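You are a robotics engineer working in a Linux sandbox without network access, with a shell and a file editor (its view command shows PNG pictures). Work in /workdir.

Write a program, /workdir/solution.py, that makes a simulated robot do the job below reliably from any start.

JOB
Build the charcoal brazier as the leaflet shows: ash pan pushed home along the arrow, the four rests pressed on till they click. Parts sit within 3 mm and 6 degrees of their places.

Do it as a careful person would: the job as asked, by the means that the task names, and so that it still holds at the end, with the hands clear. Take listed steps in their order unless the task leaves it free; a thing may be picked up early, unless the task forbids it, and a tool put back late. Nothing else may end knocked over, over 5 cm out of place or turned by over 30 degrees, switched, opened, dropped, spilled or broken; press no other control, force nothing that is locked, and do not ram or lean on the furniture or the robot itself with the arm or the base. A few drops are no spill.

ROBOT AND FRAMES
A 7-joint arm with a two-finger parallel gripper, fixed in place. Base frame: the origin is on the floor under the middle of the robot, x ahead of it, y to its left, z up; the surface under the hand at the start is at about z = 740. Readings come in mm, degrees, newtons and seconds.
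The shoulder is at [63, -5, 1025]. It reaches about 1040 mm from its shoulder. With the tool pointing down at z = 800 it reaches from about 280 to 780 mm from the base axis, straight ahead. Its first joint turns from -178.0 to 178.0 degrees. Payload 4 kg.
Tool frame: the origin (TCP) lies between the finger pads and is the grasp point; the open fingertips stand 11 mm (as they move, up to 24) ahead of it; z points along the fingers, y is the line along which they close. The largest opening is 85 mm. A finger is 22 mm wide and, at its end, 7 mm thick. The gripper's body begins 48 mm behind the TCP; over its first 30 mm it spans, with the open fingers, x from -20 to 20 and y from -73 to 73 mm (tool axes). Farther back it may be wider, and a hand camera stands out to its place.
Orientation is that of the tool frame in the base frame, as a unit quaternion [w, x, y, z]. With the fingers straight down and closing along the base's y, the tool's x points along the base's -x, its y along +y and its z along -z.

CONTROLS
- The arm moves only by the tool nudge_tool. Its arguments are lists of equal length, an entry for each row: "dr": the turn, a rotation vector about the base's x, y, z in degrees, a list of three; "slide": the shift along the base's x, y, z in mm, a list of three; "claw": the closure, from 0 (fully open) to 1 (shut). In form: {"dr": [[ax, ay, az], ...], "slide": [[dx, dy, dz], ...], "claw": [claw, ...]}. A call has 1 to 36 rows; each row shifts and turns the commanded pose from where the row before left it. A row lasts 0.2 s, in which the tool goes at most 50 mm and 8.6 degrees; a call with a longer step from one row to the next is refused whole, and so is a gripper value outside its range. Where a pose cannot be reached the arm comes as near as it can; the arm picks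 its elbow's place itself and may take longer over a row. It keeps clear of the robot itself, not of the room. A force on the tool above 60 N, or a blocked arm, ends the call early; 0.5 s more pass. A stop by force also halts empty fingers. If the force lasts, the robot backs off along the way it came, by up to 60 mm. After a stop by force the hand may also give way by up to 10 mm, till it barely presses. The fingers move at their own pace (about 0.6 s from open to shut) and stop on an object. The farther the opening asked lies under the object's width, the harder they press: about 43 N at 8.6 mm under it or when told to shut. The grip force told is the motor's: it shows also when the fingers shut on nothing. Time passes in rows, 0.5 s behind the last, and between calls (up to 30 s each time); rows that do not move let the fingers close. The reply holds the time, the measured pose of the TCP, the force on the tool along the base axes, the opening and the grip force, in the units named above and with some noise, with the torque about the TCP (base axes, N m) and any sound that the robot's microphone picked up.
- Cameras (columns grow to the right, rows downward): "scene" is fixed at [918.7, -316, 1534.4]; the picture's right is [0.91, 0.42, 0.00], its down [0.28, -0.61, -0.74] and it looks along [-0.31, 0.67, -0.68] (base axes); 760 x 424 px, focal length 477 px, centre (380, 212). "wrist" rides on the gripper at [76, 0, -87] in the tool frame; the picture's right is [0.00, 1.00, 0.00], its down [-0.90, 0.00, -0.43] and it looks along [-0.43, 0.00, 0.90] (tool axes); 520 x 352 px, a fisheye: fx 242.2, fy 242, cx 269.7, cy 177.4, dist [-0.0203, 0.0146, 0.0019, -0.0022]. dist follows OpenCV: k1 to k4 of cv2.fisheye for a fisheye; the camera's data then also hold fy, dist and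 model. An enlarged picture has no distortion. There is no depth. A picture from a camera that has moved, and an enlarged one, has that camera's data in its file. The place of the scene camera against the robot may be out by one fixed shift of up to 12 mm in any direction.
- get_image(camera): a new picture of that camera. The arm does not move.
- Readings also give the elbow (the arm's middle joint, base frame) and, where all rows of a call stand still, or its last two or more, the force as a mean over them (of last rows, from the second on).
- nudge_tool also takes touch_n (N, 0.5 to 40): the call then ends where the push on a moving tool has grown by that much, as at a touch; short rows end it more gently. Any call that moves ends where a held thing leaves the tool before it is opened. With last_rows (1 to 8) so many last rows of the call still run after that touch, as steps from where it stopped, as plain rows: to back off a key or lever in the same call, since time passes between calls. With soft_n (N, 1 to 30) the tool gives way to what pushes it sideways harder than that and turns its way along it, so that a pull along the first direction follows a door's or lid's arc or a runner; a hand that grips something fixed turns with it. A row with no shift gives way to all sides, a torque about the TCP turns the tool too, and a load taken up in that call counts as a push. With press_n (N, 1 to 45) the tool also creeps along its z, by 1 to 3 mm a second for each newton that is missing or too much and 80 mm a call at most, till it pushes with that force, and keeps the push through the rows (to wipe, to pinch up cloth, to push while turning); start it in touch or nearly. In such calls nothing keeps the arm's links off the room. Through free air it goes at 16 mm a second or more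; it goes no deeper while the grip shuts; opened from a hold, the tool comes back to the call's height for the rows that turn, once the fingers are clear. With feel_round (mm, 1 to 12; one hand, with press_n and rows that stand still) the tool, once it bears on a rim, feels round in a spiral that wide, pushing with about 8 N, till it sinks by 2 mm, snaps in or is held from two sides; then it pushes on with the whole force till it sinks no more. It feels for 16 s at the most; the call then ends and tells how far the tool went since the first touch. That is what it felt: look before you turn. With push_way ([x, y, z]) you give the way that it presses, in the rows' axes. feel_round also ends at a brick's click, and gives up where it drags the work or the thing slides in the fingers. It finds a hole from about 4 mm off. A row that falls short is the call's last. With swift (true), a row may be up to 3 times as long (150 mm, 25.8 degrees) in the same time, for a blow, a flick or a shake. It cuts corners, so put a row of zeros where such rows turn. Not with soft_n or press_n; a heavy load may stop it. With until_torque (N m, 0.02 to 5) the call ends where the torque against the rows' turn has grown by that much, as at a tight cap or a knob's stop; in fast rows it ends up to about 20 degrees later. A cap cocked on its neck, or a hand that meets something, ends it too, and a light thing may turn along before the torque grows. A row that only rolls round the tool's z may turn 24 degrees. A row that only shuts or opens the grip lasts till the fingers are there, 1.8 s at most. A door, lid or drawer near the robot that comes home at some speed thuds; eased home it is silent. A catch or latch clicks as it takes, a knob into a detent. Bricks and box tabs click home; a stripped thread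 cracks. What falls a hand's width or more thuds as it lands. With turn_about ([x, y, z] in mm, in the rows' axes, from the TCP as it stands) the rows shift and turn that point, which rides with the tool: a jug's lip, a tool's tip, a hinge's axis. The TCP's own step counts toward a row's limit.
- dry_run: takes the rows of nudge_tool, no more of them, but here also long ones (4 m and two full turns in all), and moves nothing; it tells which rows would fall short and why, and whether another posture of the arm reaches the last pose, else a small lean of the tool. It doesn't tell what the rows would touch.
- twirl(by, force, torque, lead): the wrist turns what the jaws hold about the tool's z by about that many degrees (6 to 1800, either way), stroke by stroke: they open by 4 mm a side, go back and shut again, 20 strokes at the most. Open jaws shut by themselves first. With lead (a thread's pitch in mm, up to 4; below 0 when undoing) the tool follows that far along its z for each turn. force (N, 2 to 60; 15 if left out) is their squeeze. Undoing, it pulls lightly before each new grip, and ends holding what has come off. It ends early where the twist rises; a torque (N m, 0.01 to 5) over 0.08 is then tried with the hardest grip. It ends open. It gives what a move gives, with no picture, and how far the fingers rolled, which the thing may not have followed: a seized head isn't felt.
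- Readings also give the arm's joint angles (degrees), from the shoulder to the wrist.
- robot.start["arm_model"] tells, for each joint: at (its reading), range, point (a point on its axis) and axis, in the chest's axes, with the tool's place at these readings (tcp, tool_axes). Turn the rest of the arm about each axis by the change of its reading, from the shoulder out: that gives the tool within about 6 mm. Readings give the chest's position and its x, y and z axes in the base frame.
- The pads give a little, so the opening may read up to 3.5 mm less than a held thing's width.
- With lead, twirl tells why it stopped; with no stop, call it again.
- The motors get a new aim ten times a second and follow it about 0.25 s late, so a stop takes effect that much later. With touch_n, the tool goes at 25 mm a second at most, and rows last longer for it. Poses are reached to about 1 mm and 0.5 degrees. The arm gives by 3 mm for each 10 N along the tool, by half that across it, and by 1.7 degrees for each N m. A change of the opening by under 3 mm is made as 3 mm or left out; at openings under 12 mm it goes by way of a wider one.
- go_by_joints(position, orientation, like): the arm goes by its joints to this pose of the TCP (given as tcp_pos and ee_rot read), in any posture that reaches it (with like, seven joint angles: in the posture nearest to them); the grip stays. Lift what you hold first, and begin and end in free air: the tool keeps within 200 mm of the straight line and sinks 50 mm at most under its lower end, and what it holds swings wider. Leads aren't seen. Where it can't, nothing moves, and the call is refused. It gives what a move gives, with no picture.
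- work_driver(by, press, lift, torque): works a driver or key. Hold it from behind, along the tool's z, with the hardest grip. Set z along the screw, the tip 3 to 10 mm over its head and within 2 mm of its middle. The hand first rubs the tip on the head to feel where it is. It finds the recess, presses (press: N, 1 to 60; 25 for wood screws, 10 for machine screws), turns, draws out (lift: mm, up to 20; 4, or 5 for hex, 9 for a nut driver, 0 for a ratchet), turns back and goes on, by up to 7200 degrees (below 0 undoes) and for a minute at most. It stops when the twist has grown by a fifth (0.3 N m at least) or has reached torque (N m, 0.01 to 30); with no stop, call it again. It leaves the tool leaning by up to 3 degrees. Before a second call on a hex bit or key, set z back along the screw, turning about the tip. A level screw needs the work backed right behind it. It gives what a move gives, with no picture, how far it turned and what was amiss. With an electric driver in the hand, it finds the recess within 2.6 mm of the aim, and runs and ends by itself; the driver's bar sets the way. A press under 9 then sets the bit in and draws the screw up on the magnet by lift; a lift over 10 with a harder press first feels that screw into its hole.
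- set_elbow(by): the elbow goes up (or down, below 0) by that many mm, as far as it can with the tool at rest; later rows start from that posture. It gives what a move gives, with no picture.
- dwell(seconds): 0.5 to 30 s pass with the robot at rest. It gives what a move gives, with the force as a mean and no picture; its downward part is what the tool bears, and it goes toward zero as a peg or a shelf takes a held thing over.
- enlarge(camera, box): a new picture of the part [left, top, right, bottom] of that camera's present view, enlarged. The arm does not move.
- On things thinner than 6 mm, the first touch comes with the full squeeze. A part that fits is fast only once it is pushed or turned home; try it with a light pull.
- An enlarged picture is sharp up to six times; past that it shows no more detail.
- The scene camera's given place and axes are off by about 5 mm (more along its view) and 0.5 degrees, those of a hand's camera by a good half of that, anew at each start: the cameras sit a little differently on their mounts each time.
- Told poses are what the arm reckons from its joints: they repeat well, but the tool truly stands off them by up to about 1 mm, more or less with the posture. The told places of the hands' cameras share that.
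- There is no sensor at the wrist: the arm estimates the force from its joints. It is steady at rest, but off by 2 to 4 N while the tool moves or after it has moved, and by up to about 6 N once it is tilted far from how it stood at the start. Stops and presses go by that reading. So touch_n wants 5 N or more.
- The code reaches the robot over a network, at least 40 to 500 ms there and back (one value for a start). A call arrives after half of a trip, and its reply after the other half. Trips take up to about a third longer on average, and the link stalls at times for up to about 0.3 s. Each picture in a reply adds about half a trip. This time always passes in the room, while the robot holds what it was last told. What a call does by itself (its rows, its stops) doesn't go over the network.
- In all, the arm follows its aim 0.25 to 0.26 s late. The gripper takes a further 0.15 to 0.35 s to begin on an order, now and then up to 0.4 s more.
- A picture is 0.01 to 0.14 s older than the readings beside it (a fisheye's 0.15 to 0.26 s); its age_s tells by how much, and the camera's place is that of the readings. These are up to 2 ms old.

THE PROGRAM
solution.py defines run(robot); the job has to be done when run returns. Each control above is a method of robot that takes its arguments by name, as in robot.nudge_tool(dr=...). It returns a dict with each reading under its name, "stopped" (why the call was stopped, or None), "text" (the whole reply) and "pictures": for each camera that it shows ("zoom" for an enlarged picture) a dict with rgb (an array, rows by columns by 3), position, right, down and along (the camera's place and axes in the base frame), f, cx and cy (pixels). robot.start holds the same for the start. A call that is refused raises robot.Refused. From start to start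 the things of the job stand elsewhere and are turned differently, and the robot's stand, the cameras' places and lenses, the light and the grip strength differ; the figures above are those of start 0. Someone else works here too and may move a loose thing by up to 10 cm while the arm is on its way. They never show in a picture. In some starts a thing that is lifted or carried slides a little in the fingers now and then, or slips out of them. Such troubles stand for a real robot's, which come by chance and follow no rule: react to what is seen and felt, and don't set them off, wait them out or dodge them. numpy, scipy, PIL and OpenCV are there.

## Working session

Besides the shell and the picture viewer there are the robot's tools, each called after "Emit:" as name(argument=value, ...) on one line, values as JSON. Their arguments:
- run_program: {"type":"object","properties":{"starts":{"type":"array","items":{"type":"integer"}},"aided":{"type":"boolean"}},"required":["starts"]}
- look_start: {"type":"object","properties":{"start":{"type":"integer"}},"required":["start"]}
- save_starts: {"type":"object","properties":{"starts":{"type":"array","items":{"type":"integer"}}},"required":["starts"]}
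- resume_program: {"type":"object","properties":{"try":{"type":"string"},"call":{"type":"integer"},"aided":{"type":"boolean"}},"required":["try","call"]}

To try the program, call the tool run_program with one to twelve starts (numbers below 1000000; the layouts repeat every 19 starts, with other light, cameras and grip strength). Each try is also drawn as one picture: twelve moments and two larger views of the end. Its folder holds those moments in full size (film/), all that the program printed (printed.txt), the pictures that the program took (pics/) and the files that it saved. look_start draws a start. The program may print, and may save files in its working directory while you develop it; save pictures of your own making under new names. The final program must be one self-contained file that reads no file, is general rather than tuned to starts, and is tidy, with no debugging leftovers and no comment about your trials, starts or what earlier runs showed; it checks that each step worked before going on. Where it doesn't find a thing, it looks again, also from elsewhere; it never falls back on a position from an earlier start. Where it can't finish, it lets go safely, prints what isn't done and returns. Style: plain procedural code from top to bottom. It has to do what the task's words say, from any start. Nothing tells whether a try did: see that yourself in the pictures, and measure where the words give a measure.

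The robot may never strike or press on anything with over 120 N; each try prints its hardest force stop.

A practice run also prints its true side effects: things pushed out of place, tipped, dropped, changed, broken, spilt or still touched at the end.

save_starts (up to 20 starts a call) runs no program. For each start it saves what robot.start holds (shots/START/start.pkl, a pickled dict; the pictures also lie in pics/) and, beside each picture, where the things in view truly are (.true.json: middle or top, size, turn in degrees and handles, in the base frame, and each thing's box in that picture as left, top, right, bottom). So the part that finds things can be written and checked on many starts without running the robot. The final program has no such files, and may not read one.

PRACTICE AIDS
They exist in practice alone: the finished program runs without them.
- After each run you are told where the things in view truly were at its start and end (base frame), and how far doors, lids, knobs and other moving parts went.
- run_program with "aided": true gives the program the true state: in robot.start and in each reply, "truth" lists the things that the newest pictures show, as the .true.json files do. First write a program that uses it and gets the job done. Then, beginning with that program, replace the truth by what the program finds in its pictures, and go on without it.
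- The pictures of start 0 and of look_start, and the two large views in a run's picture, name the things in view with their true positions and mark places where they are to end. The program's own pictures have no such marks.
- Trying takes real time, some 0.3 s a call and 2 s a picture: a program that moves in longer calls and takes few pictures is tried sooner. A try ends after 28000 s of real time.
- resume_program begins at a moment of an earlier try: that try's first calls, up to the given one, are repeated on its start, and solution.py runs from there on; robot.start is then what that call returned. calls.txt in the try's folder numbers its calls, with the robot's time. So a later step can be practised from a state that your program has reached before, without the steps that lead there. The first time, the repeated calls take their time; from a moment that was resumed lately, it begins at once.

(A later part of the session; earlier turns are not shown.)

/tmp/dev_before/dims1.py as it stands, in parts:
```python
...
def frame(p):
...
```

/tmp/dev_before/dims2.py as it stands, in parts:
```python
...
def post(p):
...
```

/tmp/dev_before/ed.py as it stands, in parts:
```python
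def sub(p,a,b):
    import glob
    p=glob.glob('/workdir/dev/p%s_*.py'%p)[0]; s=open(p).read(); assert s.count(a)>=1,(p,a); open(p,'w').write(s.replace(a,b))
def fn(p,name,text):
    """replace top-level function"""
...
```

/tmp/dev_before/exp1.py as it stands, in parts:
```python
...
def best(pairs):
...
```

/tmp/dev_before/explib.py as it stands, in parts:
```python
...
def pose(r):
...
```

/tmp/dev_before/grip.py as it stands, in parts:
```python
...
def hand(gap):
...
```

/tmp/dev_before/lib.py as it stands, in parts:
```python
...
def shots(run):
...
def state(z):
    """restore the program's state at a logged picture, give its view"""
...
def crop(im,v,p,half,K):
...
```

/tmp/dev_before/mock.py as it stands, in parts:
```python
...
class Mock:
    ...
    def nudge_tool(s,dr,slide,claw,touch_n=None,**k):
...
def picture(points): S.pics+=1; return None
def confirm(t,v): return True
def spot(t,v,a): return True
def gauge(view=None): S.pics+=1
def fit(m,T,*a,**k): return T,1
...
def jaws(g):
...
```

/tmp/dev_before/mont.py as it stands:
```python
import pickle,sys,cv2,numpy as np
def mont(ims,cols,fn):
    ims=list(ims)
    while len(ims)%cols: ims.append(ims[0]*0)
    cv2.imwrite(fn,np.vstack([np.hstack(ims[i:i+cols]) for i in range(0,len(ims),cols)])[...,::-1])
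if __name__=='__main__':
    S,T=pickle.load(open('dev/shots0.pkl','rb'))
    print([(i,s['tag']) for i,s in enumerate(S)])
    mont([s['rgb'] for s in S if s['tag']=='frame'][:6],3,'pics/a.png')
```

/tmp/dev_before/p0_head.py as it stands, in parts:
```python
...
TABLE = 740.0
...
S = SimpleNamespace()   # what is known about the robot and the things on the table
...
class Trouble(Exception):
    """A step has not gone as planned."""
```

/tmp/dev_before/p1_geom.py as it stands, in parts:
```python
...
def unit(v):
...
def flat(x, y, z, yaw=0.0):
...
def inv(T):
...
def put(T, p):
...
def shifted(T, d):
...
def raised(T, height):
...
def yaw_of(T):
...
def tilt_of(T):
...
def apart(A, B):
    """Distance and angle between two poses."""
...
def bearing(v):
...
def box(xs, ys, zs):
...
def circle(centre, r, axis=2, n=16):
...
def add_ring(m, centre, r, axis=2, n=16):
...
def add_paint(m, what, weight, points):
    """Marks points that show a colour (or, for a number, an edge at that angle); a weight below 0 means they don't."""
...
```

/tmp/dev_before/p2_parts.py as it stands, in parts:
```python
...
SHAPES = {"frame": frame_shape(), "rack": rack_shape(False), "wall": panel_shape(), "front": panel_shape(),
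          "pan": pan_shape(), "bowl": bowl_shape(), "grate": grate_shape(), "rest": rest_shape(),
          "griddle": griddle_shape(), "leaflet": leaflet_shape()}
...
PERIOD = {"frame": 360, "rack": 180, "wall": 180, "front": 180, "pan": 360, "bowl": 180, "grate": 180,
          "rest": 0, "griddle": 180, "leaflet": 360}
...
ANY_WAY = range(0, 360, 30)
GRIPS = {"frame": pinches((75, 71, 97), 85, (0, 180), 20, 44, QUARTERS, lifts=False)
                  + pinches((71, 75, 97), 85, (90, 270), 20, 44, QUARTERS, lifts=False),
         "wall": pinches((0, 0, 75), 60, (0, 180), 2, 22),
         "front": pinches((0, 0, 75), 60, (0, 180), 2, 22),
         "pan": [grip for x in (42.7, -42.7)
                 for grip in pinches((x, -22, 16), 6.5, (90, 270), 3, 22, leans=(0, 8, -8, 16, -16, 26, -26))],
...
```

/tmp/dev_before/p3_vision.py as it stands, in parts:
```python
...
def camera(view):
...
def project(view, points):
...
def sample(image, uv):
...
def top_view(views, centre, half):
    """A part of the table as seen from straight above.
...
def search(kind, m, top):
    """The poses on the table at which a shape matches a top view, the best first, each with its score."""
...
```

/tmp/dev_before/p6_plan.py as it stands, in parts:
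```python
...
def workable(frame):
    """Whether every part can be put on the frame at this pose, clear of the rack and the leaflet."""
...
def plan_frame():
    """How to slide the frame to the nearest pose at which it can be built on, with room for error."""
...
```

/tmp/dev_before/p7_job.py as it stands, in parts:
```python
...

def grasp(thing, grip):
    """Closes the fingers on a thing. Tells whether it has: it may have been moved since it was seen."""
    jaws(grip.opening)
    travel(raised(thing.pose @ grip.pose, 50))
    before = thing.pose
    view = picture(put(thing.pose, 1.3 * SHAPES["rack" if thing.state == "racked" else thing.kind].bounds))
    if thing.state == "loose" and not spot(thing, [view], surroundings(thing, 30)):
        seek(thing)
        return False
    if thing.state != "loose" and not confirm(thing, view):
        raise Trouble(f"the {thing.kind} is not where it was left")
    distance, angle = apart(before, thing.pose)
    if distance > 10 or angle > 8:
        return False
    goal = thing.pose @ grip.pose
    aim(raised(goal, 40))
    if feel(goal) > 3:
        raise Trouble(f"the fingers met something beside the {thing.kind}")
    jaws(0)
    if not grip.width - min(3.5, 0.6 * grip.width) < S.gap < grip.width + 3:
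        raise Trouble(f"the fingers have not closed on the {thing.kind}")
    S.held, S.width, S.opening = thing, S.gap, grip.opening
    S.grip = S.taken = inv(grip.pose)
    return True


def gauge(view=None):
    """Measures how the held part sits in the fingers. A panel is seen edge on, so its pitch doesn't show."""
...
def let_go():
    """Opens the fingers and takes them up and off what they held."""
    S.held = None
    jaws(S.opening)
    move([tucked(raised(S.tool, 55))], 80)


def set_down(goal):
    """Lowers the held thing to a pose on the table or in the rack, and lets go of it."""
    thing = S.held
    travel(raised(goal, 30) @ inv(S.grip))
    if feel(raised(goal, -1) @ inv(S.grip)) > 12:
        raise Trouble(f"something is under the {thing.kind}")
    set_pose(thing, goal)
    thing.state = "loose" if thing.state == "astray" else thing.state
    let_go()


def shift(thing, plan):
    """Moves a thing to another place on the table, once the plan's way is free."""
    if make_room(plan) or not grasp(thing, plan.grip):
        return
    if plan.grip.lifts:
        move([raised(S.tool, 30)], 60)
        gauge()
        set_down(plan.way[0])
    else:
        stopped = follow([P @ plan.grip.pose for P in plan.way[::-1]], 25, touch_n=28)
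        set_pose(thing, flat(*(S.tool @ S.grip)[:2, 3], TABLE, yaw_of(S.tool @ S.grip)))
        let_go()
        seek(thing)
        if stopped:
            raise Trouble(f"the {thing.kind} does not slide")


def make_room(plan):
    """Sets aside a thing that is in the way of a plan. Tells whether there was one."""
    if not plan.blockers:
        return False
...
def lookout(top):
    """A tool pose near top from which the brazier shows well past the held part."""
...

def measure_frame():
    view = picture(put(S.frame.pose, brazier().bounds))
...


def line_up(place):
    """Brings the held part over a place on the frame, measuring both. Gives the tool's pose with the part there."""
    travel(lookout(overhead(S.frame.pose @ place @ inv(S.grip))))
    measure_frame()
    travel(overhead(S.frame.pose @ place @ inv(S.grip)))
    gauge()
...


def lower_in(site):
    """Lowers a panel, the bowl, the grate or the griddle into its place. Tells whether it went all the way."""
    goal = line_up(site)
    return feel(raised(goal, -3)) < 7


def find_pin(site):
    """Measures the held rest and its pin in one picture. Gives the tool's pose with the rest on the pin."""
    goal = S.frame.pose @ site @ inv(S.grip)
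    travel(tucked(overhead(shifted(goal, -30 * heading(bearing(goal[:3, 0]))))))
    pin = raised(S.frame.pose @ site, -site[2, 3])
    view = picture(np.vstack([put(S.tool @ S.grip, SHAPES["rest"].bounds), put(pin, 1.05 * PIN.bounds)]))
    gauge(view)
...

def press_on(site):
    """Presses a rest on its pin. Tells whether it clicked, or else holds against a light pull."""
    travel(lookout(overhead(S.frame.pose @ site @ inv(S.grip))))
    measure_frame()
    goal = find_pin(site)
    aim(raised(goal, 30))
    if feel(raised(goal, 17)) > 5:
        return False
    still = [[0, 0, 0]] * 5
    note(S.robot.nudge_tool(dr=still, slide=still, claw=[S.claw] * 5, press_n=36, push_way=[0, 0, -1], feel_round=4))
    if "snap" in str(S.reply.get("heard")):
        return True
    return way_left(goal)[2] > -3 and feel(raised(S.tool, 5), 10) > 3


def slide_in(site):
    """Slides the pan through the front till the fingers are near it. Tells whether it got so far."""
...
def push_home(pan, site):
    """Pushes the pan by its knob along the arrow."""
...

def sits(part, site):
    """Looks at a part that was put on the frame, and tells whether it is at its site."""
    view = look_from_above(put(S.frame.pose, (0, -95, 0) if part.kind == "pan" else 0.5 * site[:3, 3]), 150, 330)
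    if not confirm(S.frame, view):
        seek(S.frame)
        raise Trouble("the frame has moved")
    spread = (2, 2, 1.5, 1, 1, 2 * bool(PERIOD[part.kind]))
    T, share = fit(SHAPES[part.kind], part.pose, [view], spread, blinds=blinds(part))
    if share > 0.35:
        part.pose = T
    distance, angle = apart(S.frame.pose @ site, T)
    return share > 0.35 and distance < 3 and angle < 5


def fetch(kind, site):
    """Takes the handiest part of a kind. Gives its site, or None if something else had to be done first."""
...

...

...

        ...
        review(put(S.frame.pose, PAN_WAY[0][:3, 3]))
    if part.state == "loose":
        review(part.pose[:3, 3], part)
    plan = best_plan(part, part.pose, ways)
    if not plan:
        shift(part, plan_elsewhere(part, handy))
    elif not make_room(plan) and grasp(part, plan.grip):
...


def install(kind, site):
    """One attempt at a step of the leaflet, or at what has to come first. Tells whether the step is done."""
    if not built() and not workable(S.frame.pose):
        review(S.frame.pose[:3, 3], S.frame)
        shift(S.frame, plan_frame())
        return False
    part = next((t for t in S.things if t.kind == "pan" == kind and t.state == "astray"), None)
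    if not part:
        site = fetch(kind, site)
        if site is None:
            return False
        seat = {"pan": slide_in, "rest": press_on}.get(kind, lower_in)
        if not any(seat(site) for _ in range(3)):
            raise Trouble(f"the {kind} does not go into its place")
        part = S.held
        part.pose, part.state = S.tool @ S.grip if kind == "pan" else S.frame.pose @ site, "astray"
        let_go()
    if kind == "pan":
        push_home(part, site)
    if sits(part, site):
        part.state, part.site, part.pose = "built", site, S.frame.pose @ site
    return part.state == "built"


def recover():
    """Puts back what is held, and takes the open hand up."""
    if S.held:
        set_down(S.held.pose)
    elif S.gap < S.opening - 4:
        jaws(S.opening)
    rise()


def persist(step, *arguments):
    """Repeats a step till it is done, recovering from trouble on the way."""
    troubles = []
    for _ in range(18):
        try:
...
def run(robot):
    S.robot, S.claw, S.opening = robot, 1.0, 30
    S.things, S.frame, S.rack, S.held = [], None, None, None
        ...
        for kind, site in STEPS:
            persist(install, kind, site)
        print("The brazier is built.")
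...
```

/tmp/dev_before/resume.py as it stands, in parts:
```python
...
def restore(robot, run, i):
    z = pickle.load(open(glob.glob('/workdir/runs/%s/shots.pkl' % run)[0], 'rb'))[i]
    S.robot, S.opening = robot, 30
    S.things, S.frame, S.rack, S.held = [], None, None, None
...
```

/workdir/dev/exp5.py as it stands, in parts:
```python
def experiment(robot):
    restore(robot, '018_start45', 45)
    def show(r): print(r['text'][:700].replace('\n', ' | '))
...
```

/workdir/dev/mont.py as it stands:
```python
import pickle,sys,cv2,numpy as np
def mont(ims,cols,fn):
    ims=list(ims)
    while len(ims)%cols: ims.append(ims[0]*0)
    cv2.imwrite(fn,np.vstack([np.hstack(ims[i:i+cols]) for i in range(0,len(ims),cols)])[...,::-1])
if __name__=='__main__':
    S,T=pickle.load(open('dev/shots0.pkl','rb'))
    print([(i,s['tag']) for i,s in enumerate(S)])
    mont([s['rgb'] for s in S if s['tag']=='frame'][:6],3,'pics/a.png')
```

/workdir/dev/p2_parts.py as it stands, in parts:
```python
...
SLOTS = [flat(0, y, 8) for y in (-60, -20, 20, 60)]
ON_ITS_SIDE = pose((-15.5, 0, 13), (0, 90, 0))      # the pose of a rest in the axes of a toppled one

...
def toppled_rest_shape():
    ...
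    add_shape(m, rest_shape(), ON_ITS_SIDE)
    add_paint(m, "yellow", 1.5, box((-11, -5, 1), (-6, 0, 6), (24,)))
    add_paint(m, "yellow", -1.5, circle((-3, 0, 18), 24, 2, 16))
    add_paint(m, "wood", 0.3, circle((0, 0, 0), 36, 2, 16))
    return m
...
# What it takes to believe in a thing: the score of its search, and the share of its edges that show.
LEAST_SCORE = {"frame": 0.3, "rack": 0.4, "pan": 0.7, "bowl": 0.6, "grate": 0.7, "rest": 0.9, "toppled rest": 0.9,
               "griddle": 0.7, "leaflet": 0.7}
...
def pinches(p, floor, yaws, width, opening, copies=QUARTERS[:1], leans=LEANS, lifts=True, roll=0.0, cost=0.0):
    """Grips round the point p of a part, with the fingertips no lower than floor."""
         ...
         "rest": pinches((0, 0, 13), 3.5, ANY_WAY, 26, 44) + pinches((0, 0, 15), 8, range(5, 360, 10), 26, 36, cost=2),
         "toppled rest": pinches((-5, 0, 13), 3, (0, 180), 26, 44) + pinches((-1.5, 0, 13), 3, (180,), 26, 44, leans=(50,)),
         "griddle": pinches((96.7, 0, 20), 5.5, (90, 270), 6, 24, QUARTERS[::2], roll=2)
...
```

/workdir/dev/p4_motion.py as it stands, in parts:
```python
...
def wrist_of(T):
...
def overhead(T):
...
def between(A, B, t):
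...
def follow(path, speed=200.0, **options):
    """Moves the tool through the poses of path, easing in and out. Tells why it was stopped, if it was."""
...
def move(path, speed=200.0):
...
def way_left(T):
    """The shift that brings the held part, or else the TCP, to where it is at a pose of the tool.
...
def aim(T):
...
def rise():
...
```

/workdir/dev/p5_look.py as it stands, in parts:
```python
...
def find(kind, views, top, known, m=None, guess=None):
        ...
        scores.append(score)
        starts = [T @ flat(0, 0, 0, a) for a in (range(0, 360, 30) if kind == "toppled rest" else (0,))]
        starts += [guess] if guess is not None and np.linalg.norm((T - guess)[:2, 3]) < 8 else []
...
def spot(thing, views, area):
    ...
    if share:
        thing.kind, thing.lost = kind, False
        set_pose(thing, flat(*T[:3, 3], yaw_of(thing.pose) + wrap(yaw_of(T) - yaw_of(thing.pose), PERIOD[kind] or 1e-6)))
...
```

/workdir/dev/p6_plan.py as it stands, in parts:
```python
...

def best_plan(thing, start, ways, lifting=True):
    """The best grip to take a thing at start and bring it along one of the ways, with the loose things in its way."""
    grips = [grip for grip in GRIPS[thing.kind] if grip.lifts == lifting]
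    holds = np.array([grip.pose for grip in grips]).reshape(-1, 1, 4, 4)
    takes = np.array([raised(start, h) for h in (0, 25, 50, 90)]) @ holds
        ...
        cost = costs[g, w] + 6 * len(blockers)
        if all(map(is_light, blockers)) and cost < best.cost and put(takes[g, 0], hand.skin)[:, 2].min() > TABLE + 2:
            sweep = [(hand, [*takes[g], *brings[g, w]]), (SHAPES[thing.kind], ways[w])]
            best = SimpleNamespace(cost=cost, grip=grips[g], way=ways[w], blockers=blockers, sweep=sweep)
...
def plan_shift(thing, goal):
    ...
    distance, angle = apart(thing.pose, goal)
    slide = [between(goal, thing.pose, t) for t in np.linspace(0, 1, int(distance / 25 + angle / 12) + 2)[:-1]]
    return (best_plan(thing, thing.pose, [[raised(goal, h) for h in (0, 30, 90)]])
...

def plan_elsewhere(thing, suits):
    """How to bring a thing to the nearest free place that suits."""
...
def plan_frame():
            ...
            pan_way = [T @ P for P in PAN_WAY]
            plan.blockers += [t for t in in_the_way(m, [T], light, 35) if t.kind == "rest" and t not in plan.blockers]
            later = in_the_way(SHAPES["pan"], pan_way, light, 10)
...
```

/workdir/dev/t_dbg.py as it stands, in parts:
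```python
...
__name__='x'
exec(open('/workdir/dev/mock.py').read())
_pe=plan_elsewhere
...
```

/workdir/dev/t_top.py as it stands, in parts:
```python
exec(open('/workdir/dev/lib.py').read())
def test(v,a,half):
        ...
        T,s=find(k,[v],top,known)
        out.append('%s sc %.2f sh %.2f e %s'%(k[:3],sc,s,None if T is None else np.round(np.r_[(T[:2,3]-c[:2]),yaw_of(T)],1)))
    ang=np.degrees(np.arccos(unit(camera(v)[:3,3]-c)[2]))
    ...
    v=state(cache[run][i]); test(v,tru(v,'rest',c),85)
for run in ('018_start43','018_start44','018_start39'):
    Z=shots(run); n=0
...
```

View /tmp/a.png

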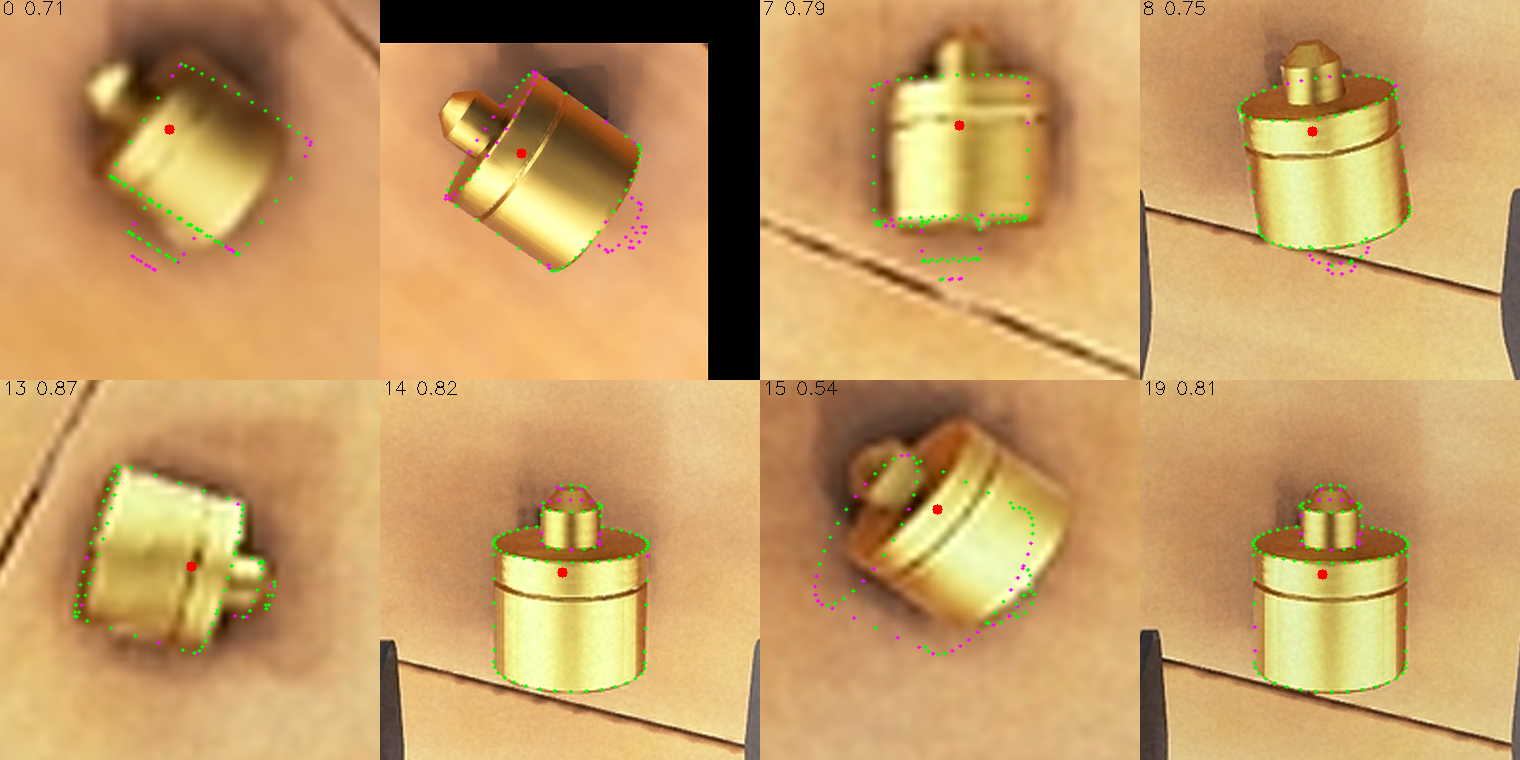

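```bash
cd /workdir; cat > /tmp/e.py <<'E'
import sys; sys.path.insert(0,'/workdir/dev')
from ed import *
sub(2,'pose((-15.5, 0, 13), (0, 90, 0))  ','pose((-11, 0, 13), (0, 90, 0))')
sub(2,'''    add_paint(m, "yellow", 1.5, box((-11, -5, 1), (-6, 0, 6), (24,)))
    add_paint(m, "yellow", -1.5, circle((-3, 0, 18), 24, 2, 16))
''','''    add_ring(m, (4.6, 0, 13), 13, 0, 40)
    add_paint(m, "yellow", 1.5, circle((0, 0, 24), 7, 2, 12))
    add_paint(m, "yellow", -1.5, circle((0, 0, 18), 20, 2, 16))
''')
sub(2,'pinches((-5, 0, 13), 3, (0, 180), 26, 44) + pinches((-1.5, 0, 13)','pinches((0, 0, 13), 3, (0, 180), 26, 44) + pinches((3, 0, 13)')
sub(5,'range(0, 360, 30) if kind == "toppled rest"','range(0, 360, 20) if kind == "toppled rest"')
E
python /tmp/e.py; sed -i "s/np.round(np.r_\[(T\[:2,3\]-c\[:2\]),yaw_of(T)\],1)/np.round(np.r_[(put(T,(4.5*(k!='rest'),0,0))[:2]-c[:2]),yaw_of(T)],1)/" dev/t_top.py; OMP_NUM_THREADS=1 python dev/t_top.py | cut -c1-130
```

```text
recal 013_start4 [540.16 380.06] 0.9151696562767029 [ 74.98  -0.56 -88.5 ]
tilt 90 d 364 ang 12 res sc 2.13 sh 0.00 e [ 1.9 -7.8  0. ] | top sc 2.50 sh 0.67 e [ 3.7  2.  60.7] 0.5s
tilt 90 d 172 ang 15 res sc 1.46 sh 0.00 e [ 6.4 -2.9 -0. ] | top sc 1.95 sh 0.49 e [ -0.5  -0.1 144. ] 0.6s
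tilt 90 d 392 ang 1 res sc 2.14 sh 0.66 e [ 0.7 -6.   0. ] | top sc 2.46 sh 0.70 e [ 5.   2.7 58.2] 0.4s
tilt 90 d 342 ang 7 res sc 2.05 sh 0.60 e [-0.7 -3.3 -0. ] | top sc 2.44 sh 0.77 e [-1.7  0.9 72.2] 0.5s
tilt 90 d 173 ang 16 res sc 1.84 sh 0.00 e [-0.1 -5.3 -0. ] | top sc 2.17 sh 0.85 e [ 1.3 -0.5 68. ] 0.5s
tilt 90 d 301 ang 29 res sc 1.93 sh 0.64 e [ 1.5 -5.4 -0. ] | top sc 2.57 sh 0.81 e [ 0.4 -2.2 61.6] 0.5s
tilt 90 d 357 ang 6 res sc 2.17 sh 0.69 e [-2.2 -4.4 -0. ] | top sc 2.43 sh 0.85 e [ 1.1 -1.8 54.2] 0.4s
tilt 90 d 172 ang 15 res sc 1.70 sh 0.00 e [ 0.3 -6.  -0. ] | top sc 2.08 sh 0.81 e [ 0.9 -1.  59.3] 0.5s
tilt 90 d 264 ang 26 res sc 2.26 sh 0.00 e [-4.1 -8.8  0. ] | top sc 2.52 sh 0.65 e [  3.9  -5.6 -33.8] 0.5s
tilt 90 d 259 ang 26 res sc 2.22 sh 0.49 e [-4.5 -8.2  0. ] | top sc 2.57 sh 0.66 e [ -4.7  -0.1 108.2] 0.5s
tilt 90 d 259 ang 26 res sc 2.26 sh 0.56 e [-0.2 -6.8  0. ] | top sc 2.63 sh 0.84 e [ -1.4   1.  115.1] 0.5s
tilt 90 d 352 ang 0 res sc 2.37 sh 0.63 e [-1.4 -3.7  0. ] | top sc 2.79 sh 0.83 e [ 1.6 -0.4 61.2] 0.4s
tilt 90 d 174 ang 16 res sc 1.78 sh 0.00 e [-0.3 -1.7  0. ] | top sc 2.00 sh 0.78 e [ 0.9 -0.7 59.7] 0.5s
tilt 90 d 263 ang 26 res sc 2.38 sh 0.50 e [-4.3 -8.4  0. ] | top sc 2.70 sh 0.85 e [ -1.4   0.8 114.9] 0.5s
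tilt 90 d 264 ang 26 res sc 2.21 sh 0.00 e [-3.6 -8.2  0. ] | top sc 2.61 sh 0.85 e [ -1.3   0.7 114.8] 0.5s
tilt 90 d 263 ang 26 res sc 2.35 sh 0.00 e [-1.2 -7.4 -0. ] | top sc 2.66 sh 0.82 e [ -0.8   0.5 113.8] 0.5s
tilt 90 d 351 ang 0 res sc 2.31 sh 0.63 e [-2.6 -3.6  0. ] | top sc 2.72 sh 0.85 e [ 0.5 -0.4 61.2] 0.4s
tilt 90 d 172 ang 16 res sc 1.74 sh 0.00 e [ 2. -1.  0.] | top sc 2.08 sh 0.84 e [ 0.9 -0.1 60. ] 0.5s
tilt 90 d 263 ang 26 res sc 2.29 sh 0.51 e [-4.8 -8.5  0. ] | top sc 2.60 sh 0.71 e [ -3.7  -0.3 108.5] 0.5s
tilt 90 d 271 ang 13 res sc 2.28 sh 0.66 e [ 1.5 -3.7  0. ] | top sc 2.74 sh 0.77 e [ -0.8   0.6 112.8] 0.5s
tilt 90 d 269 ang 26 res sc 2.32 sh 0.00 e [-1.5 -7.3 -0. ] | top sc 2.69 sh 0.84 e [ -0.9   0.6 114.9] 0.5s
tilt 90 d 351 ang 0 res sc 2.30 sh 0.65 e [-1.8 -4.   0. ] | top sc 2.72 sh 0.87 e [ 0.9 -0.8 61.6] 0.5s
tilt 90 d 174 ang 15 res sc 1.76 sh 0.00 e [-0.2 -6.1 -0. ] | top sc 2.07 sh 0.81 e [ 0.7 -1.  60.1] 0.5s
tilt 0 d 367 ang 21 res sc 2.25 sh 0.92 e [ 0.8 -0.2  0. ] | top sc 2.52 sh 0.66 e [  -0.3   -2.6 -114.1] 0.5s
tilt 0 d 296 ang 50 res sc 0.23 sh 0.00 e None | top sc 0.45 sh 0.00 e None 0.0s
tilt 0 d 303 ang 30 res sc 1.44 sh 0.72 e [-0.2  0.8  0. ] | top sc 1.68 sh 0.56 e [ -1.4   1.1 116.6] 0.5s
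tilt 0 d 196 ang 56 res sc 1.14 sh 0.71 e [-0.7 -0.6  0. ] | top sc 1.36 sh 0.54 e [ 8.5  6.8 57.5] 0.4s
tilt 0 d 323 ang 40 res sc -0.13 sh 0.00 e None | top sc 0.30 sh 0.00 e None 0.0s
tilt 0 d 362 ang 24 res sc 1.28 sh 0.77 e [-0.7  0.2  0. ] | top sc 1.50 sh 0.65 e [ -1.4   2.2 116.6] 0.5s
tilt 0 d 316 ang 27 res sc 0.92 sh 0.60 e [ 1.3 -1.7 -0. ] | top sc 1.26 sh 0.53 e [ -0.8   1.  123.7] 0.6s
tilt 0 d 264 ang 23 res sc 0.44 sh 0.00 e None | top sc 0.82 sh 0.00 e None 0.0s
tilt 0 d 325 ang 48 res sc 0.00 sh 0.00 e None | top sc 0.30 sh 0.00 e None 0.0s
tilt 0 d 324 ang 24 res sc 0.33 sh 0.00 e None | top sc 0.73 sh 0.00 e None 0.0s
```

```bash
cd /workdir; cat > /tmp/a.py <<'E'
exec(open('/workdir/dev/lib.py').read())
ims=[]
for run in ('018_start43','018_start44','018_start39','018_start45','018_start41','018_start38'):
    Z=shots(run); n=0
    for i,z in enumerate(Z):
        if z['held']: continue
        v=state(z)
        for a in v.truth:
            c=np.array(a['centre'])
            if 'rest' in a['name'] and c[2]<757:
                uv,d=project(v,c); ang=np.degrees(np.arccos(unit(camera(v)[:3,3]-c)[2]))
                if not((uv>30).all() and (uv<490).all()) or not sample(v.free,uv[None,None])[0,0] or ang>40: continue
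                sc=search('rest',SHAPES['rest'],top_view([v],c[:2],48))[0][0]
                if sc<1.1 and n<6:
                    n+=1; im=crop(v.rgb,v,c,45,160)[0]; cv2.putText(im,'%s %d a%d %.2f'%(run[-2:],i,ang,sc),(2,12),0,.45,(0,0,255)); ims.append(im)
print(len(ims)); ims+=[ims[0]*0]*(-len(ims)%9)
cv2.imwrite('/tmp/a.png',np.vstack([np.hstack(ims[k:k+9]) for k in range(0,len(ims),9)])[...,::-1])
E
OMP_NUM_THREADS=1 python /tmp/a.py
```

```text
11
```

View /tmp/a.png

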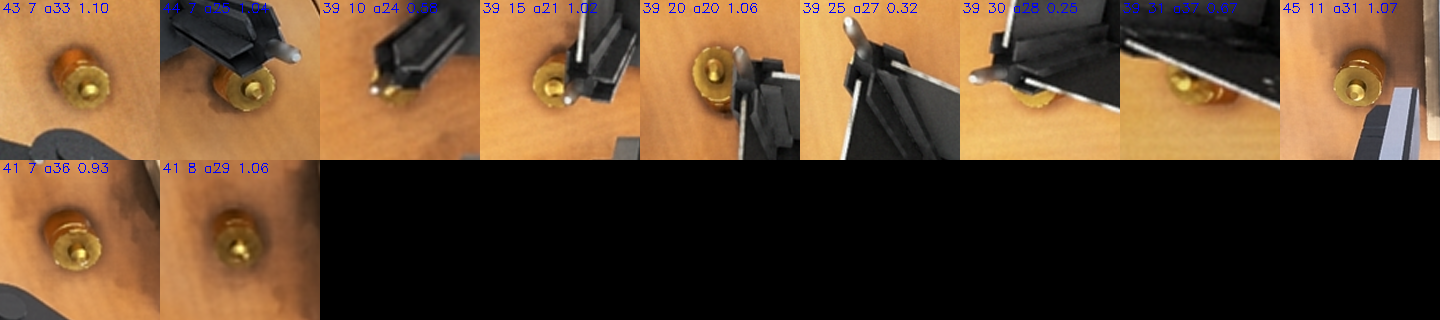

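```bash
cd /workdir; cat > /tmp/e.py <<'E'
import sys; sys.path.insert(0,'/workdir/dev')
from ed import *
sub(2,'"rest": 0.9, "toppled rest": 0.9','"rest": 0.8, "toppled rest": 0.8')
# ---- planning
sub(6,'''def best_plan(thing, start, ways, lifting=True):
    """The best grip to take a thing at start and bring it along one of the ways, with the loose things in its way."""
    grips = [grip for grip in GRIPS[thing.kind] if grip.lifts == lifting]
''','''def skid(start, goal, grip):
    """How far the frame's far corner has to skid sideways when it is slid by a post.

    The frame follows its post like a trailer, and the fingers can twist it only a little.
    """
    D = inv(start) @ goal
    turn = np.radians(yaw_of(D))
    way = complex(*D[:2, 3]) * np.exp(-0.5j * turn) / np.sinc(turn / (2 * np.pi))
    return abs((way / complex(*unit(grip.pose[:2, 3]))).imag - 94 * turn) + 10 * abs(turn)


def arc(start, goal, t):
    """The pose a share t along the even, level arc between two poses."""
    turn = np.radians(yaw_of(inv(start) @ goal)) + 1e-6
    way = complex(*(goal - start)[:2, 3]) * np.expm1(1j * turn * t) / np.expm1(1j * turn)
    return shifted(start @ flat(0, 0, 0, np.degrees(turn * t)), (way.real, way.imag, 0))


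def best_plan(thing, start, ways, lifting=True):
    """The best grip to take a thing at start and bring it along one of the ways, with the loose things in its way."""
    grips = [grip for grip in GRIPS[thing.kind]
             if grip.lifts == lifting and (thing is not S.frame or skid(start, ways[0][0], grip) < 32)]
''')
sub(6,'''        if all(map(is_light, blockers)) and cost < best.cost and put(takes[g, 0], hand.skin)[:, 2].min() > TABLE + 2:
''','''        lowest = min(put(T, hand.skin)[:, 2].min() for T in (takes[g, 0], brings[g, w, 0]))
        if all(map(is_light, blockers)) and cost < best.cost and lowest > TABLE + 2:
''')
sub(6,'''    slide = [between(goal, thing.pose, t) for t in np.linspace(0, 1, int(distance / 25 + angle / 12) + 2)[:-1]]''',
'''    slide = [arc(goal, thing.pose, t) for t in np.linspace(0, 1, int(distance / 30 + angle / 15) + 2)[:-1]]''')
sub(6,'''def plan_elsewhere(''','''def plan_righting(rest, T):
    """How to stand up a rest that lies toppled at a pose."""
    stands = [flat(*T[:3, 3], yaw) @ inv(ON_ITS_SIDE) for yaw in ANY_WAY]
    return best_plan(rest, T, [[raised(stand, h) for h in (0, 30, 90)] for stand in stands])


def plan_elsewhere(''')
sub(6,'t.kind == "rest" and t not in plan.blockers','t.kind in RESTS and t not in plan.blockers')
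# ---- job
fn(7,'grasp','''
def grasp(thing, grip):
    """Closes the fingers on a thing. Tells whether it has: it may have been moved since it was seen."""
    S.last_grip, kind, before = grip, thing.kind, thing.pose
    jaws(grip.opening)
    travel(raised(thing.pose @ grip.pose, 50))
    view = picture(put(thing.pose, 1.3 * SHAPES["rack" if thing.state == "racked" else kind].bounds))
    if thing.state == "loose" and not spot(thing, [view], surroundings(thing, 30)):
        seek(thing)
        return False
    if thing.state != "loose" and not confirm(thing, view):
        thing.lost = thing.state == "astray"
        raise Trouble(f"the {kind} is not where it was left")
    distance, angle = apart(before, thing.pose)
    if distance > 10 or angle > 8 or thing.kind != kind:
        return False
    goal = thing.pose @ grip.pose
    aim(raised(goal, 40))
    if feel(goal) > 3:
        raise Trouble(f"the fingers met something beside the {kind}")
    jaws(0)
    if not grip.width - min(3.5, 0.6 * grip.width) < S.gap < grip.width + 3:
        raise Trouble(f"the fingers have not closed on the {kind}")
    S.held, S.width, S.clicked = thing, S.gap, False
    S.grip = S.taken = inv(grip.pose)
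    return True
''')
sub(7,'    jaws(S.opening)\n    move([tucked','    jaws(S.last_grip.opening)\n    move([tucked')
fn(7,'set_down','''
def set_down(goal):
    """Lowers the held thing to a pose on the table or in the rack, and lets go of it."""
    thing = S.held
    for aside in (0, 1.3, -1.3, 2.6, -2.6) if thing.state == "racked" else (0,):
        end = goal @ flat(0, aside, 0) @ inv(S.grip)
        move([raised(end, 30)], 60) if aside else travel(raised(end, 30))
        if feel(raised(end, -1)) < 14:
            break
    else:
        raise Trouble(f"something is under the {thing.kind}")
    if tilt_of(goal) > 45:
        thing.kind, goal = "rest", goal @ ON_ITS_SIDE
    set_pose(thing, goal)
    let_go()
''')
fn(7,'shift','''
def shift(thing, plan):
    """Moves a thing to another place on the table, once the plan's way is free."""
    if make_room(plan) or not grasp(thing, plan.grip):
        return
    if plan.grip.lifts:
        move([raised(S.tool, 30)], 60)
        gauge()
        set_down(plan.way[0])
        return
    for P in plan.way[::-1]:
        stopped = follow([P @ plan.grip.pose], 25, touch_n=28)
        if stopped or S.gap > S.width + 2.5:    # it has begun to twist out of the fingers
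            break
    set_pose(thing, flat(*(S.tool @ S.grip)[:2, 3], TABLE, yaw_of(S.tool @ S.grip)))
    let_go()
    seek(thing)
    if stopped:
        raise Trouble(f"the {thing.kind} does not slide")
''')
fn(7,'measure_frame','''
def measure_frame(place):
    """Brings the held part near a place on the frame, and measures where the frame stands."""
    for _ in range(3):
        travel(lookout(overhead(S.frame.pose @ place @ inv(S.grip))))
        if confirm(S.frame, picture(put(S.frame.pose, brazier().bounds))):
            return
        seek(S.frame)
    raise Trouble("the frame can't be made out")
''')
sub(7,'''    travel(lookout(overhead(S.frame.pose @ place @ inv(S.grip))))
    measure_frame()
    travel(overhead''','''    measure_frame(place)
    travel(overhead''')
fn(7,'lower_in','''
def lower_in(site):
    """Lowers a panel, the bowl, the grate or the griddle into its place. Tells whether it went all the way."""
    goal = line_up(site)
    if S.held.kind == "grate" and feel(raised(goal, 18)) < 3:   # nothing centres it, so it is measured again close up
        view = picture(put(S.frame.pose @ flat(0, 0, 60), SHAPES["bowl"].bounds))
        gauge(view)
        confirm(S.frame, view)
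        goal = S.frame.pose @ site @ inv(S.grip)
        aim(raised(goal, 18))
    return feel(raised(goal, -3)) < 7
''')
fn(7,'press_on','''
def press_on(site):
    """Presses a rest on its pin. Tells whether it clicked, or else holds against a light pull."""
    measure_frame(site)
    goal = find_pin(site)
    aim(raised(goal, 30))
    if 7 < feel(goal) < 19:     # it stands on the pin's tip
        press(36, feel_round=4)
    if way_left(goal)[2] < -7:
        return False
    if not S.clicked:
        press(36)
    if not S.clicked:
        feel(raised(goal, 5), 40)
    return S.clicked or S.reply["contact_force"][2] < -7
''')
fn(7,'sits','''
def sits(part, site):
    """Looks at a part that was put on the frame, and tells whether it is at its site."""
    view = look_from_above(put(S.frame.pose, (0, -95, 0) if part.kind == "pan" else 0.5 * site[:3, 3]), 150, 330)
    if not confirm(S.frame, view):
        seek(S.frame)
        return sits(part, site) if part.tries < 3 else False
    spread = (2, 2, 1.5, 1, 1, 2 * bool(PERIOD[part.kind]))
    T, share = fit(SHAPES[part.kind], part.pose, [view], spread, blinds=blinds(part))
    if share > 0.35:
        part.pose = T
    distance, angle = apart(S.frame.pose @ site, T)
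    return share > 0.35 and distance < {"grate": 2, "pan": 2.6}.get(part.kind, 4) + 0.4 * part.tries and angle < 5
''')
sub(7,'''    view = look_from_above(put(S.frame.pose, (0, -95, 0) if part.kind == "pan" else 0.5 * site[:3, 3]), 150, 330)
    if not confirm(S.frame, view):
        seek(S.frame)
        return sits(part, site) if part.tries < 3 else False
''','''    for _ in range(3):
        view = look_from_above(put(S.frame.pose, (0, -95, 0) if part.kind == "pan" else 0.5 * site[:3, 3]), 150, 330)
        if confirm(S.frame, view):
            break
        seek(S.frame)
''')
sub(7,'''    if part.state == "loose":
        review(part.pose[:3, 3], part)
    plan =''','''    if part.state == "loose":
        review(part.pose[:3, 3], part)
    if part.kind != kind:
        return None
    plan =''')
fn(7,'install','''
def install(kind, site):
    """One attempt at a step of the leaflet, or at what has to come first. Tells whether the step is done."""
    straighten()
    if not built() and not workable(S.frame.pose):
        review(S.frame.pose[:3, 3], S.frame)
        shift(S.frame, plan_frame())
        return False
    rest = next((t for t in S.things if t.kind == "toppled rest"), None)
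    if rest and kind == "rest":
        shift(rest, plan_righting(rest, rest.pose) or plan_elsewhere(rest, lambda T: plan_righting(rest, T)))
        return False
    part = next((t for t in S.things if t.kind == "pan" == kind and t.state == "astray"), None)
    if not part:
        site = fetch(kind, site)
        if site is None:
            return False
        seat = {"pan": slide_in, "rest": press_on}.get(kind, lower_in)
        if not any(seat(site) for _ in range(3)):
            raise Trouble(f"the {kind} does not go into its place")
        part = S.held
        part.pose, part.state = S.tool @ S.grip if kind == "pan" else S.frame.pose @ site, "astray"
        let_go()
    if kind == "pan":
        push_home(part, site)
    if (kind == "rest" and S.clicked) or sits(part, site):
        part.state, part.site, part.pose = "built", site, S.frame.pose @ site
    part.tries += 1
    return part.state == "built"
''')
fn(7,'recover','''
def recover():
    """Puts back what is held, takes the open hand up, and looks for what has got away."""
    if S.held:
        set_down(S.held.pose)
    elif S.last_grip and S.gap < S.last_grip.opening - 4:
        jaws(S.last_grip.opening)
    rise()
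    for thing in S.things:
        if thing.lost:
            thing.state = "loose"
            seek(thing)
''')
fn(7,'persist','''
def persist(kind, site):
    """Repeats a step of the leaflet till it is done, recovering from trouble on the way."""
    troubles = []
    for _ in range(30):
        try:
            if troubles and troubles[-1]:
                recover()
            if install(kind, site):
                return
            troubles.append(None)
        except (Trouble, S.robot.Refused) as trouble:
            print("Trying again:", trouble)
            troubles.append(trouble)
            if S.last_grip:
                S.last_grip.cost += 0.5     # another grip may do better
            if sum(map(bool, troubles)) == 10:
                raise
    raise Trouble("it did not work out")
''')
sub(7,'persist(install, kind, site)','persist(kind, site)')
sub(7,'S.robot, S.claw, S.opening = robot, 1.0, 30','S.robot, S.claw, S.last_grip, S.clicked = robot, 1.0, None, False')
E
python /tmp/e.py; sed -i 's/S.robot, S.opening = robot, 30/S.robot, S.last_grip, S.clicked = robot, None, False/' dev/resume.py; grep -n "opening" dev/p7_job.py | head; cat dev/mock.py
```

```text
6:    jaws(grip.opening)
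48:    jaws(S.last_grip.opening)
291:    elif S.last_grip and S.gap < S.last_grip.opening - 4:
292:        jaws(S.last_grip.opening)
exec(open('/workdir/dev/lib.py').read())
from lay import L
import traceback
class Refused(Exception): pass
VERB=len(sys.argv)>2
def j7_of(T): return wrap(bearing(T[:, 1]) + 90 - bearing(T[:3, 3] - WRIST * T[:3, 2] - SHOULDER))
class Mock:
    Refused=Refused
    def __init__(s,n):
        s.start=pickle.load(open(f'shots/{n}/start.pkl','rb')); note0(s.start); s.T=S.tool; s.gap=85; s.t=0; s.j7=s.start['joint angles'][6]; s.width=0; s.warn={}; s.calls=0
    def w(s,k):
        k=(S.step,k); s.warn[k]=s.warn.get(k,0)+1
    def nudge_tool(s,dr,slide,claw,touch_n=None,**k):
        assert 1<=len(dr)<=36,len(dr); s.calls+=1
        if claw[0]<1: s.gap=85*(1-claw[0])
        else: s.gap=s.width
        for a,d in zip(dr,slide):
            assert np.linalg.norm(a)<8.6 and np.linalg.norm(d)<50
            T=pose(turn=a)@s.T; T[:3,3]=s.T[:3,3]+d; s.T=T; s.t+=.2
            s.j7+=wrap(j7_of(T)-s.j7)
            if abs(s.j7)>174: s.w('j7')
            x=T[:3,3]-WRIST*T[:3,2]-SHOULDER
            if stretch(T)==np.inf and not REACH<np.linalg.norm(x)<REACH+6: s.w('reach %s'%(np.round([np.linalg.norm(x),*polar(T)[1:3]],-1)))
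            H=hand_shape(round(s.gap))
            for t in in_the_way(H,[T],others(),0):
                if not (S.step=='rest' and S.target.kind=='rest' and t.kind in('bowl','wall','front','frame') and T[2,3]<740+112+27) and not (s.width and t is S.target) and not (S.step=='pan' and t.kind=='pan') and not (S.held is S.frame and t.state=='built'): s.w('hand-'+t.kind)
            if put(T,H.skin)[:,2].min()<TABLE: s.w('hand-table')
            if S.held:
                for t in in_the_way(SHAPES[S.held.kind],[T@S.grip],others(),0):
                    if not ((touch_n or np.hypot(*d[:2])<3) and (t.state in('built','fixed') or t is S.frame)): s.w('held-'+t.kind)
        s.t+=.8
        q=Rotation.from_matrix(s.T[:3,:3]).as_quat()
        return {'tcp_pos':s.T[:3,3].copy(),'ee_rot':[q[3],*q[:3]],'finger_gap':s.gap,'joint angles':[0]*6+[s.j7],'stopped':None,'heard':'snap','contact_force':[0,0,0]}
def note0(r): S.clicked=False; S.held=None; note(r)
def picture(points): S.pics+=1; return None
def confirm(t,v): return True
def spot(t,v,a): return True
def gauge(view=None): S.pics+=1
def fit(m,T,*a,**k): return T,1
def sits(part,site):
    look_from_above(put(S.frame.pose, 0.5 * site[:3, 3]), 150, 330); return True
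def take_stock():
    side=np.sign(S.reply["joint angles"][6]) or 1
    tr={}
    for a in L[N]: tr.setdefault(a['name'].split()[-1],[]).append(flat(*a['centre'][:2],740,a['yaw']))
    import os
    tr['leaflet']=[T for k,T in pickle.load(open(f'dev/stock_{N}.pkl','rb')) if k=='leaflet'] if os.path.exists(f'dev/stock_{N}.pkl') else [flat(900,480,740,-45)]
    survey(90*side,0)
    S.frame=add_thing('frame',tr['frame'][0],'loose'); side=np.sign(S.reply["joint angles"][6]) or 1
    for twist, height in ((115, 300), (0, 350), (-115, 300)): look_from_above(S.frame.pose[:3, 3], 140, height, twist * side)
    for k in ["bowl","griddle","pan","grate","rest","leaflet"]:
        for T in tr[k]: add_thing(k,T,'fixed' if k=='leaflet' else 'loose')
    p=np.mean([t[:3,3] for t in tr['front']+tr['wall']],0); R=flat(*p,yaw_of(tr['front'][0])); S.rack=add_thing('rack',R,'fixed')
    for slot in SLOTS: add_thing('front' if np.linalg.norm((R@slot)[:2,3]-tr['front'][0][:2,3])<15 else 'wall',R@slot,'racked').site=slot
    S.table = ConvexHull(np.vstack([footprint(t.kind, t.pose) for t in S.things])).equations
    assert len(S.things)==15,len(S.things)
    if 'MOVE' in globals(): MOVE()
_grasp,_install,_shift,_jaws=grasp,install,shift,jaws
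def grasp(t,g):
    S.target=t; S.pending=g.width; S.log.append('%s%s'%(t.kind[:4],'/%d'%g.lean if g.lean else ''))
    return _grasp(t,g)
def jaws(g):
    S.robot.width=S.pending if g==0 else 0
    if g==0: S.pending=0
    _jaws(g)
def install(k,s): S.step=k; return _install(k,s)
def shift(t,p):
    if not p.blockers: S.log.append('[%s %s %.0f %.0f°]'%('lift' if p.grip.lifts else 'SLIDE',t.kind,*apart(t.pose,p.way[0])))
    return _shift(t,p)
if __name__=='__main__':
  for N in eval(sys.argv[1]):
    S.pics=0; S.step='-'; S.log=[]; S.target=None; S.pending=0; t0=time.time(); R=Mock(N)
    try: run(R)
    except Exception: traceback.print_exc()
    print('L',N,'robot %.0fs calls %d pics %d cpu %.0fs'%(R.t,R.calls,S.pics,time.time()-t0),' '.join(S.log),R.warn or '',flush=True)
```

```bash
cd /workdir; cat > /tmp/e.py <<'E'
import sys; sys.path.insert(0,'/workdir/dev')
from ed import *
sub(7,'''        thing.kind, goal = "rest", goal @ ON_ITS_SIDE
    set_pose(thing, goal)
''','''        thing.kind, goal = "rest", goal @ ON_ITS_SIDE
    if goal[2, 3] < TABLE + 1:
        thing.state = "loose"
    set_pose(thing, goal)
''')
sub(7,'''            thing.state = "loose"
            seek(thing)
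''','''            thing.lost = False
            seek(thing)
''')
sub(5,'thing.kind, thing.lost = kind, False','thing.kind, thing.state = kind, "loose"')
sub(7,'if (kind == "rest" and S.clicked) or sits(part, site):','if kind == "rest" or sits(part, site):')
E
python /tmp/e.py
python - <<'E'
s=open('/workdir/dev/mock.py').read()
s=s.replace("'joint angles':[0]*6+[s.j7]","'joint angles':[bearing(wrist_of(s.T))]+[0]*5+[s.j7]")
s=s.replace("def note0","    def go_by_joints(s,**k): return s.nudge_tool([[0,0,0]],[[0,0,0]],[S.claw])\ndef note0")
open('/workdir/dev/mock.py','w').write(s)
E
export OMP_NUM_THREADS=1 OPENBLAS_NUM_THREADS=1; (python dev/mock.py "range(0,19,2)" > /tmp/m1 2>&1 & python dev/mock.py "range(1,19,2)" > /tmp/m2 2>&1; wait); cat /tmp/m1 /tmp/m2 | grep -v "is built" | cut -c1-420
```

```text
Trying again: there is no better place for the pan
L 0 robot 464s calls 242 pics 89 cpu 53s [lift griddle 75 0°] grid/36 [SLIDE frame 50 30°] fram wall/12 wall/12 wall fron pan/8 bowl/24 grat rest/12 rest/24 rest rest grid/24 {('wall', 'hand-griddle'): 4, ('bowl', 'hand-bowl'): 1, ('griddle', 'hand-griddle'): 4}
L 2 robot 412s calls 208 pics 80 cpu 4s wall wall wall/12 fron pan/8 bowl grat rest/12 rest rest rest/12 grid {('bowl', 'hand-bowl'): 1, ('griddle', 'hand-griddle'): 4}
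L 4 robot 437s calls 224 pics 83 cpu 14s [SLIDE frame 50 45°] fram/36 wall/12 wall wall/24 fron pan/8 bowl grat rest/24 rest rest rest/12 grid {('bowl', 'hand-bowl'): 1, ('griddle', 'hand-griddle'): 4}
L 6 robot 455s calls 238 pics 87 cpu 29s [lift rest 25 0°] rest [SLIDE frame 25 30°] fram/12 wall/24 wall wall/12 fron pan/8 bowl/12 grat rest/12 rest/12 rest rest/24 grid {('-', 'j7'): 1, ('bowl', 'hand-bowl'): 1, ('griddle', 'hand-griddle'): 4}
L 8 robot 430s calls 225 pics 85 cpu 5s wall wall wall fron [lift rest 175 0°] rest/12 pan/8 bowl grat rest rest rest rest grid {('bowl', 'hand-bowl'): 1, ('griddle', 'hand-griddle'): 4}
L 10 robot 464s calls 239 pics 87 cpu 21s [lift rest 50 0°] rest [SLIDE frame 100 0°] fram/12 wall wall wall fron pan/8 bowl grat rest rest rest rest/12 grid {('bowl', 'hand-bowl'): 1, ('griddle', 'hand-griddle'): 4}
L 12 robot 500s calls 260 pics 91 cpu 16s [SLIDE frame 125 60°] fram/12 wall wall wall fron [lift grate 125 45°] grat/12 pan/8 [SLIDE bowl 100 0°] bowl/36 bowl/24 grat/12 rest rest/12 rest/12 rest grid {('bowl', 'hand-bowl'): 1, ('griddle', 'hand-griddle'): 4}
Trying again: there is no better place for the pan
L 14 robot 475s calls 244 pics 89 cpu 37s [lift grate 100 45°] grat/12 [SLIDE frame 125 30°] fram wall wall wall fron pan/8 bowl/24 grat/12 rest rest rest/12 rest/24 grid {('-', 'j7'): 1, ('bowl', 'hand-bowl'): 1, ('griddle', 'hand-griddle'): 4}
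L 16 robot 430s calls 222 pics 83 cpu 3s [SLIDE frame 25 30°] fram/12 wall/12 wall wall/12 fron pan/8 bowl/12 grat/12 rest/12 rest/12 rest rest/12 grid/12 {('bowl', 'hand-bowl'): 1, ('griddle', 'hand-griddle'): 4}
L 18 robot 399s calls 208 pics 80 cpu 2s wall wall wall fron pan/8 bowl grat rest rest rest rest/12 grid {('bowl', 'hand-bowl'): 1, ('griddle', 'hand-griddle'): 4}
L 1 robot 479s calls 255 pics 90 cpu 20s [lift rest 75 0°] rest [SLIDE frame 75 30°] fram wall/12 wall wall/24 fron pan/8 [SLIDE bowl 25 45°] bowl/24 bowl/36 grat rest/24 rest rest rest/12 grid/12 {('bowl', 'hand-bowl'): 1, ('griddle', 'hand-griddle'): 4}
L 3 robot 449s calls 236 pics 86 cpu 7s [SLIDE frame 50 45°] fram/24 wall/12 wall wall/12 fron pan/8 [SLIDE bowl 25 0°] bowl/12 bowl/24 grat rest/12 rest rest rest/12 grid {('bowl', 'hand-bowl'): 1, ('griddle', 'hand-griddle'): 4}
L 5 robot 420s calls 220 pics 83 cpu 3s wall/24 wall wall fron pan/8 [SLIDE bowl 25 0°] bowl/24 bowl/36 grat rest/12 rest/12 rest rest grid {('bowl', 'hand-bowl'): 1, ('griddle', 'hand-griddle'): 4}
L 7 robot 425s calls 221 pics 83 cpu 3s [SLIDE frame 50 0°] fram wall wall wall fron pan/8 bowl/12 grat/12 rest rest rest rest grid/12 {('bowl', 'hand-bowl'): 1, ('griddle', 'hand-griddle'): 4}
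L 9 robot 461s calls 240 pics 88 cpu 4s wall wall wall fron [lift pan 25 0°] pan [lift pan 25 45°] pan/8 pan/8 bowl grat rest rest rest rest grid {('bowl', 'hand-bowl'): 1, ('griddle', 'hand-griddle'): 4}
L 11 robot 496s calls 258 pics 91 cpu 22s [lift pan 375 0°] pan/26 [SLIDE frame 75 45°] fram wall wall wall fron [lift pan 0 45°] pan/26 pan/26 bowl grat/24 rest rest rest/12 rest/12 grid/36 {('wall', 'hand-pan'): 7, ('bowl', 'hand-bowl'): 1, ('griddle', 'hand-griddle'): 4}
L 13 robot 422s calls 224 pics 84 cpu 4s wall wall wall fron [lift pan 0 45°] pan pan/8 bowl/12 grat rest rest rest rest grid {('bowl', 'hand-bowl'): 1, ('griddle', 'hand-griddle'): 4}
L 15 robot 460s calls 240 pics 87 cpu 39s [lift griddle 50 0°] grid/12 [SLIDE frame 50 30°] fram/12 wall/12 wall/12 wall fron pan/8 bowl/24 grat rest/12 rest/12 rest/12 rest/12 grid/12 {('wall', 'hand-griddle'): 4, ('bowl', 'hand-bowl'): 1, ('griddle', 'hand-griddle'): 4}
L 17 robot 482s calls 256 pics 91 cpu 27s [lift rest 50 0°] rest [lift rest 25 0°] rest [SLIDE frame 50 45°] fram wall/12 wall wall/12 fron pan/8 bowl/12 grat rest/12 rest rest rest/12 grid {('bowl', 'hand-bowl'): 1, ('griddle', 'hand-griddle'): 4}
```

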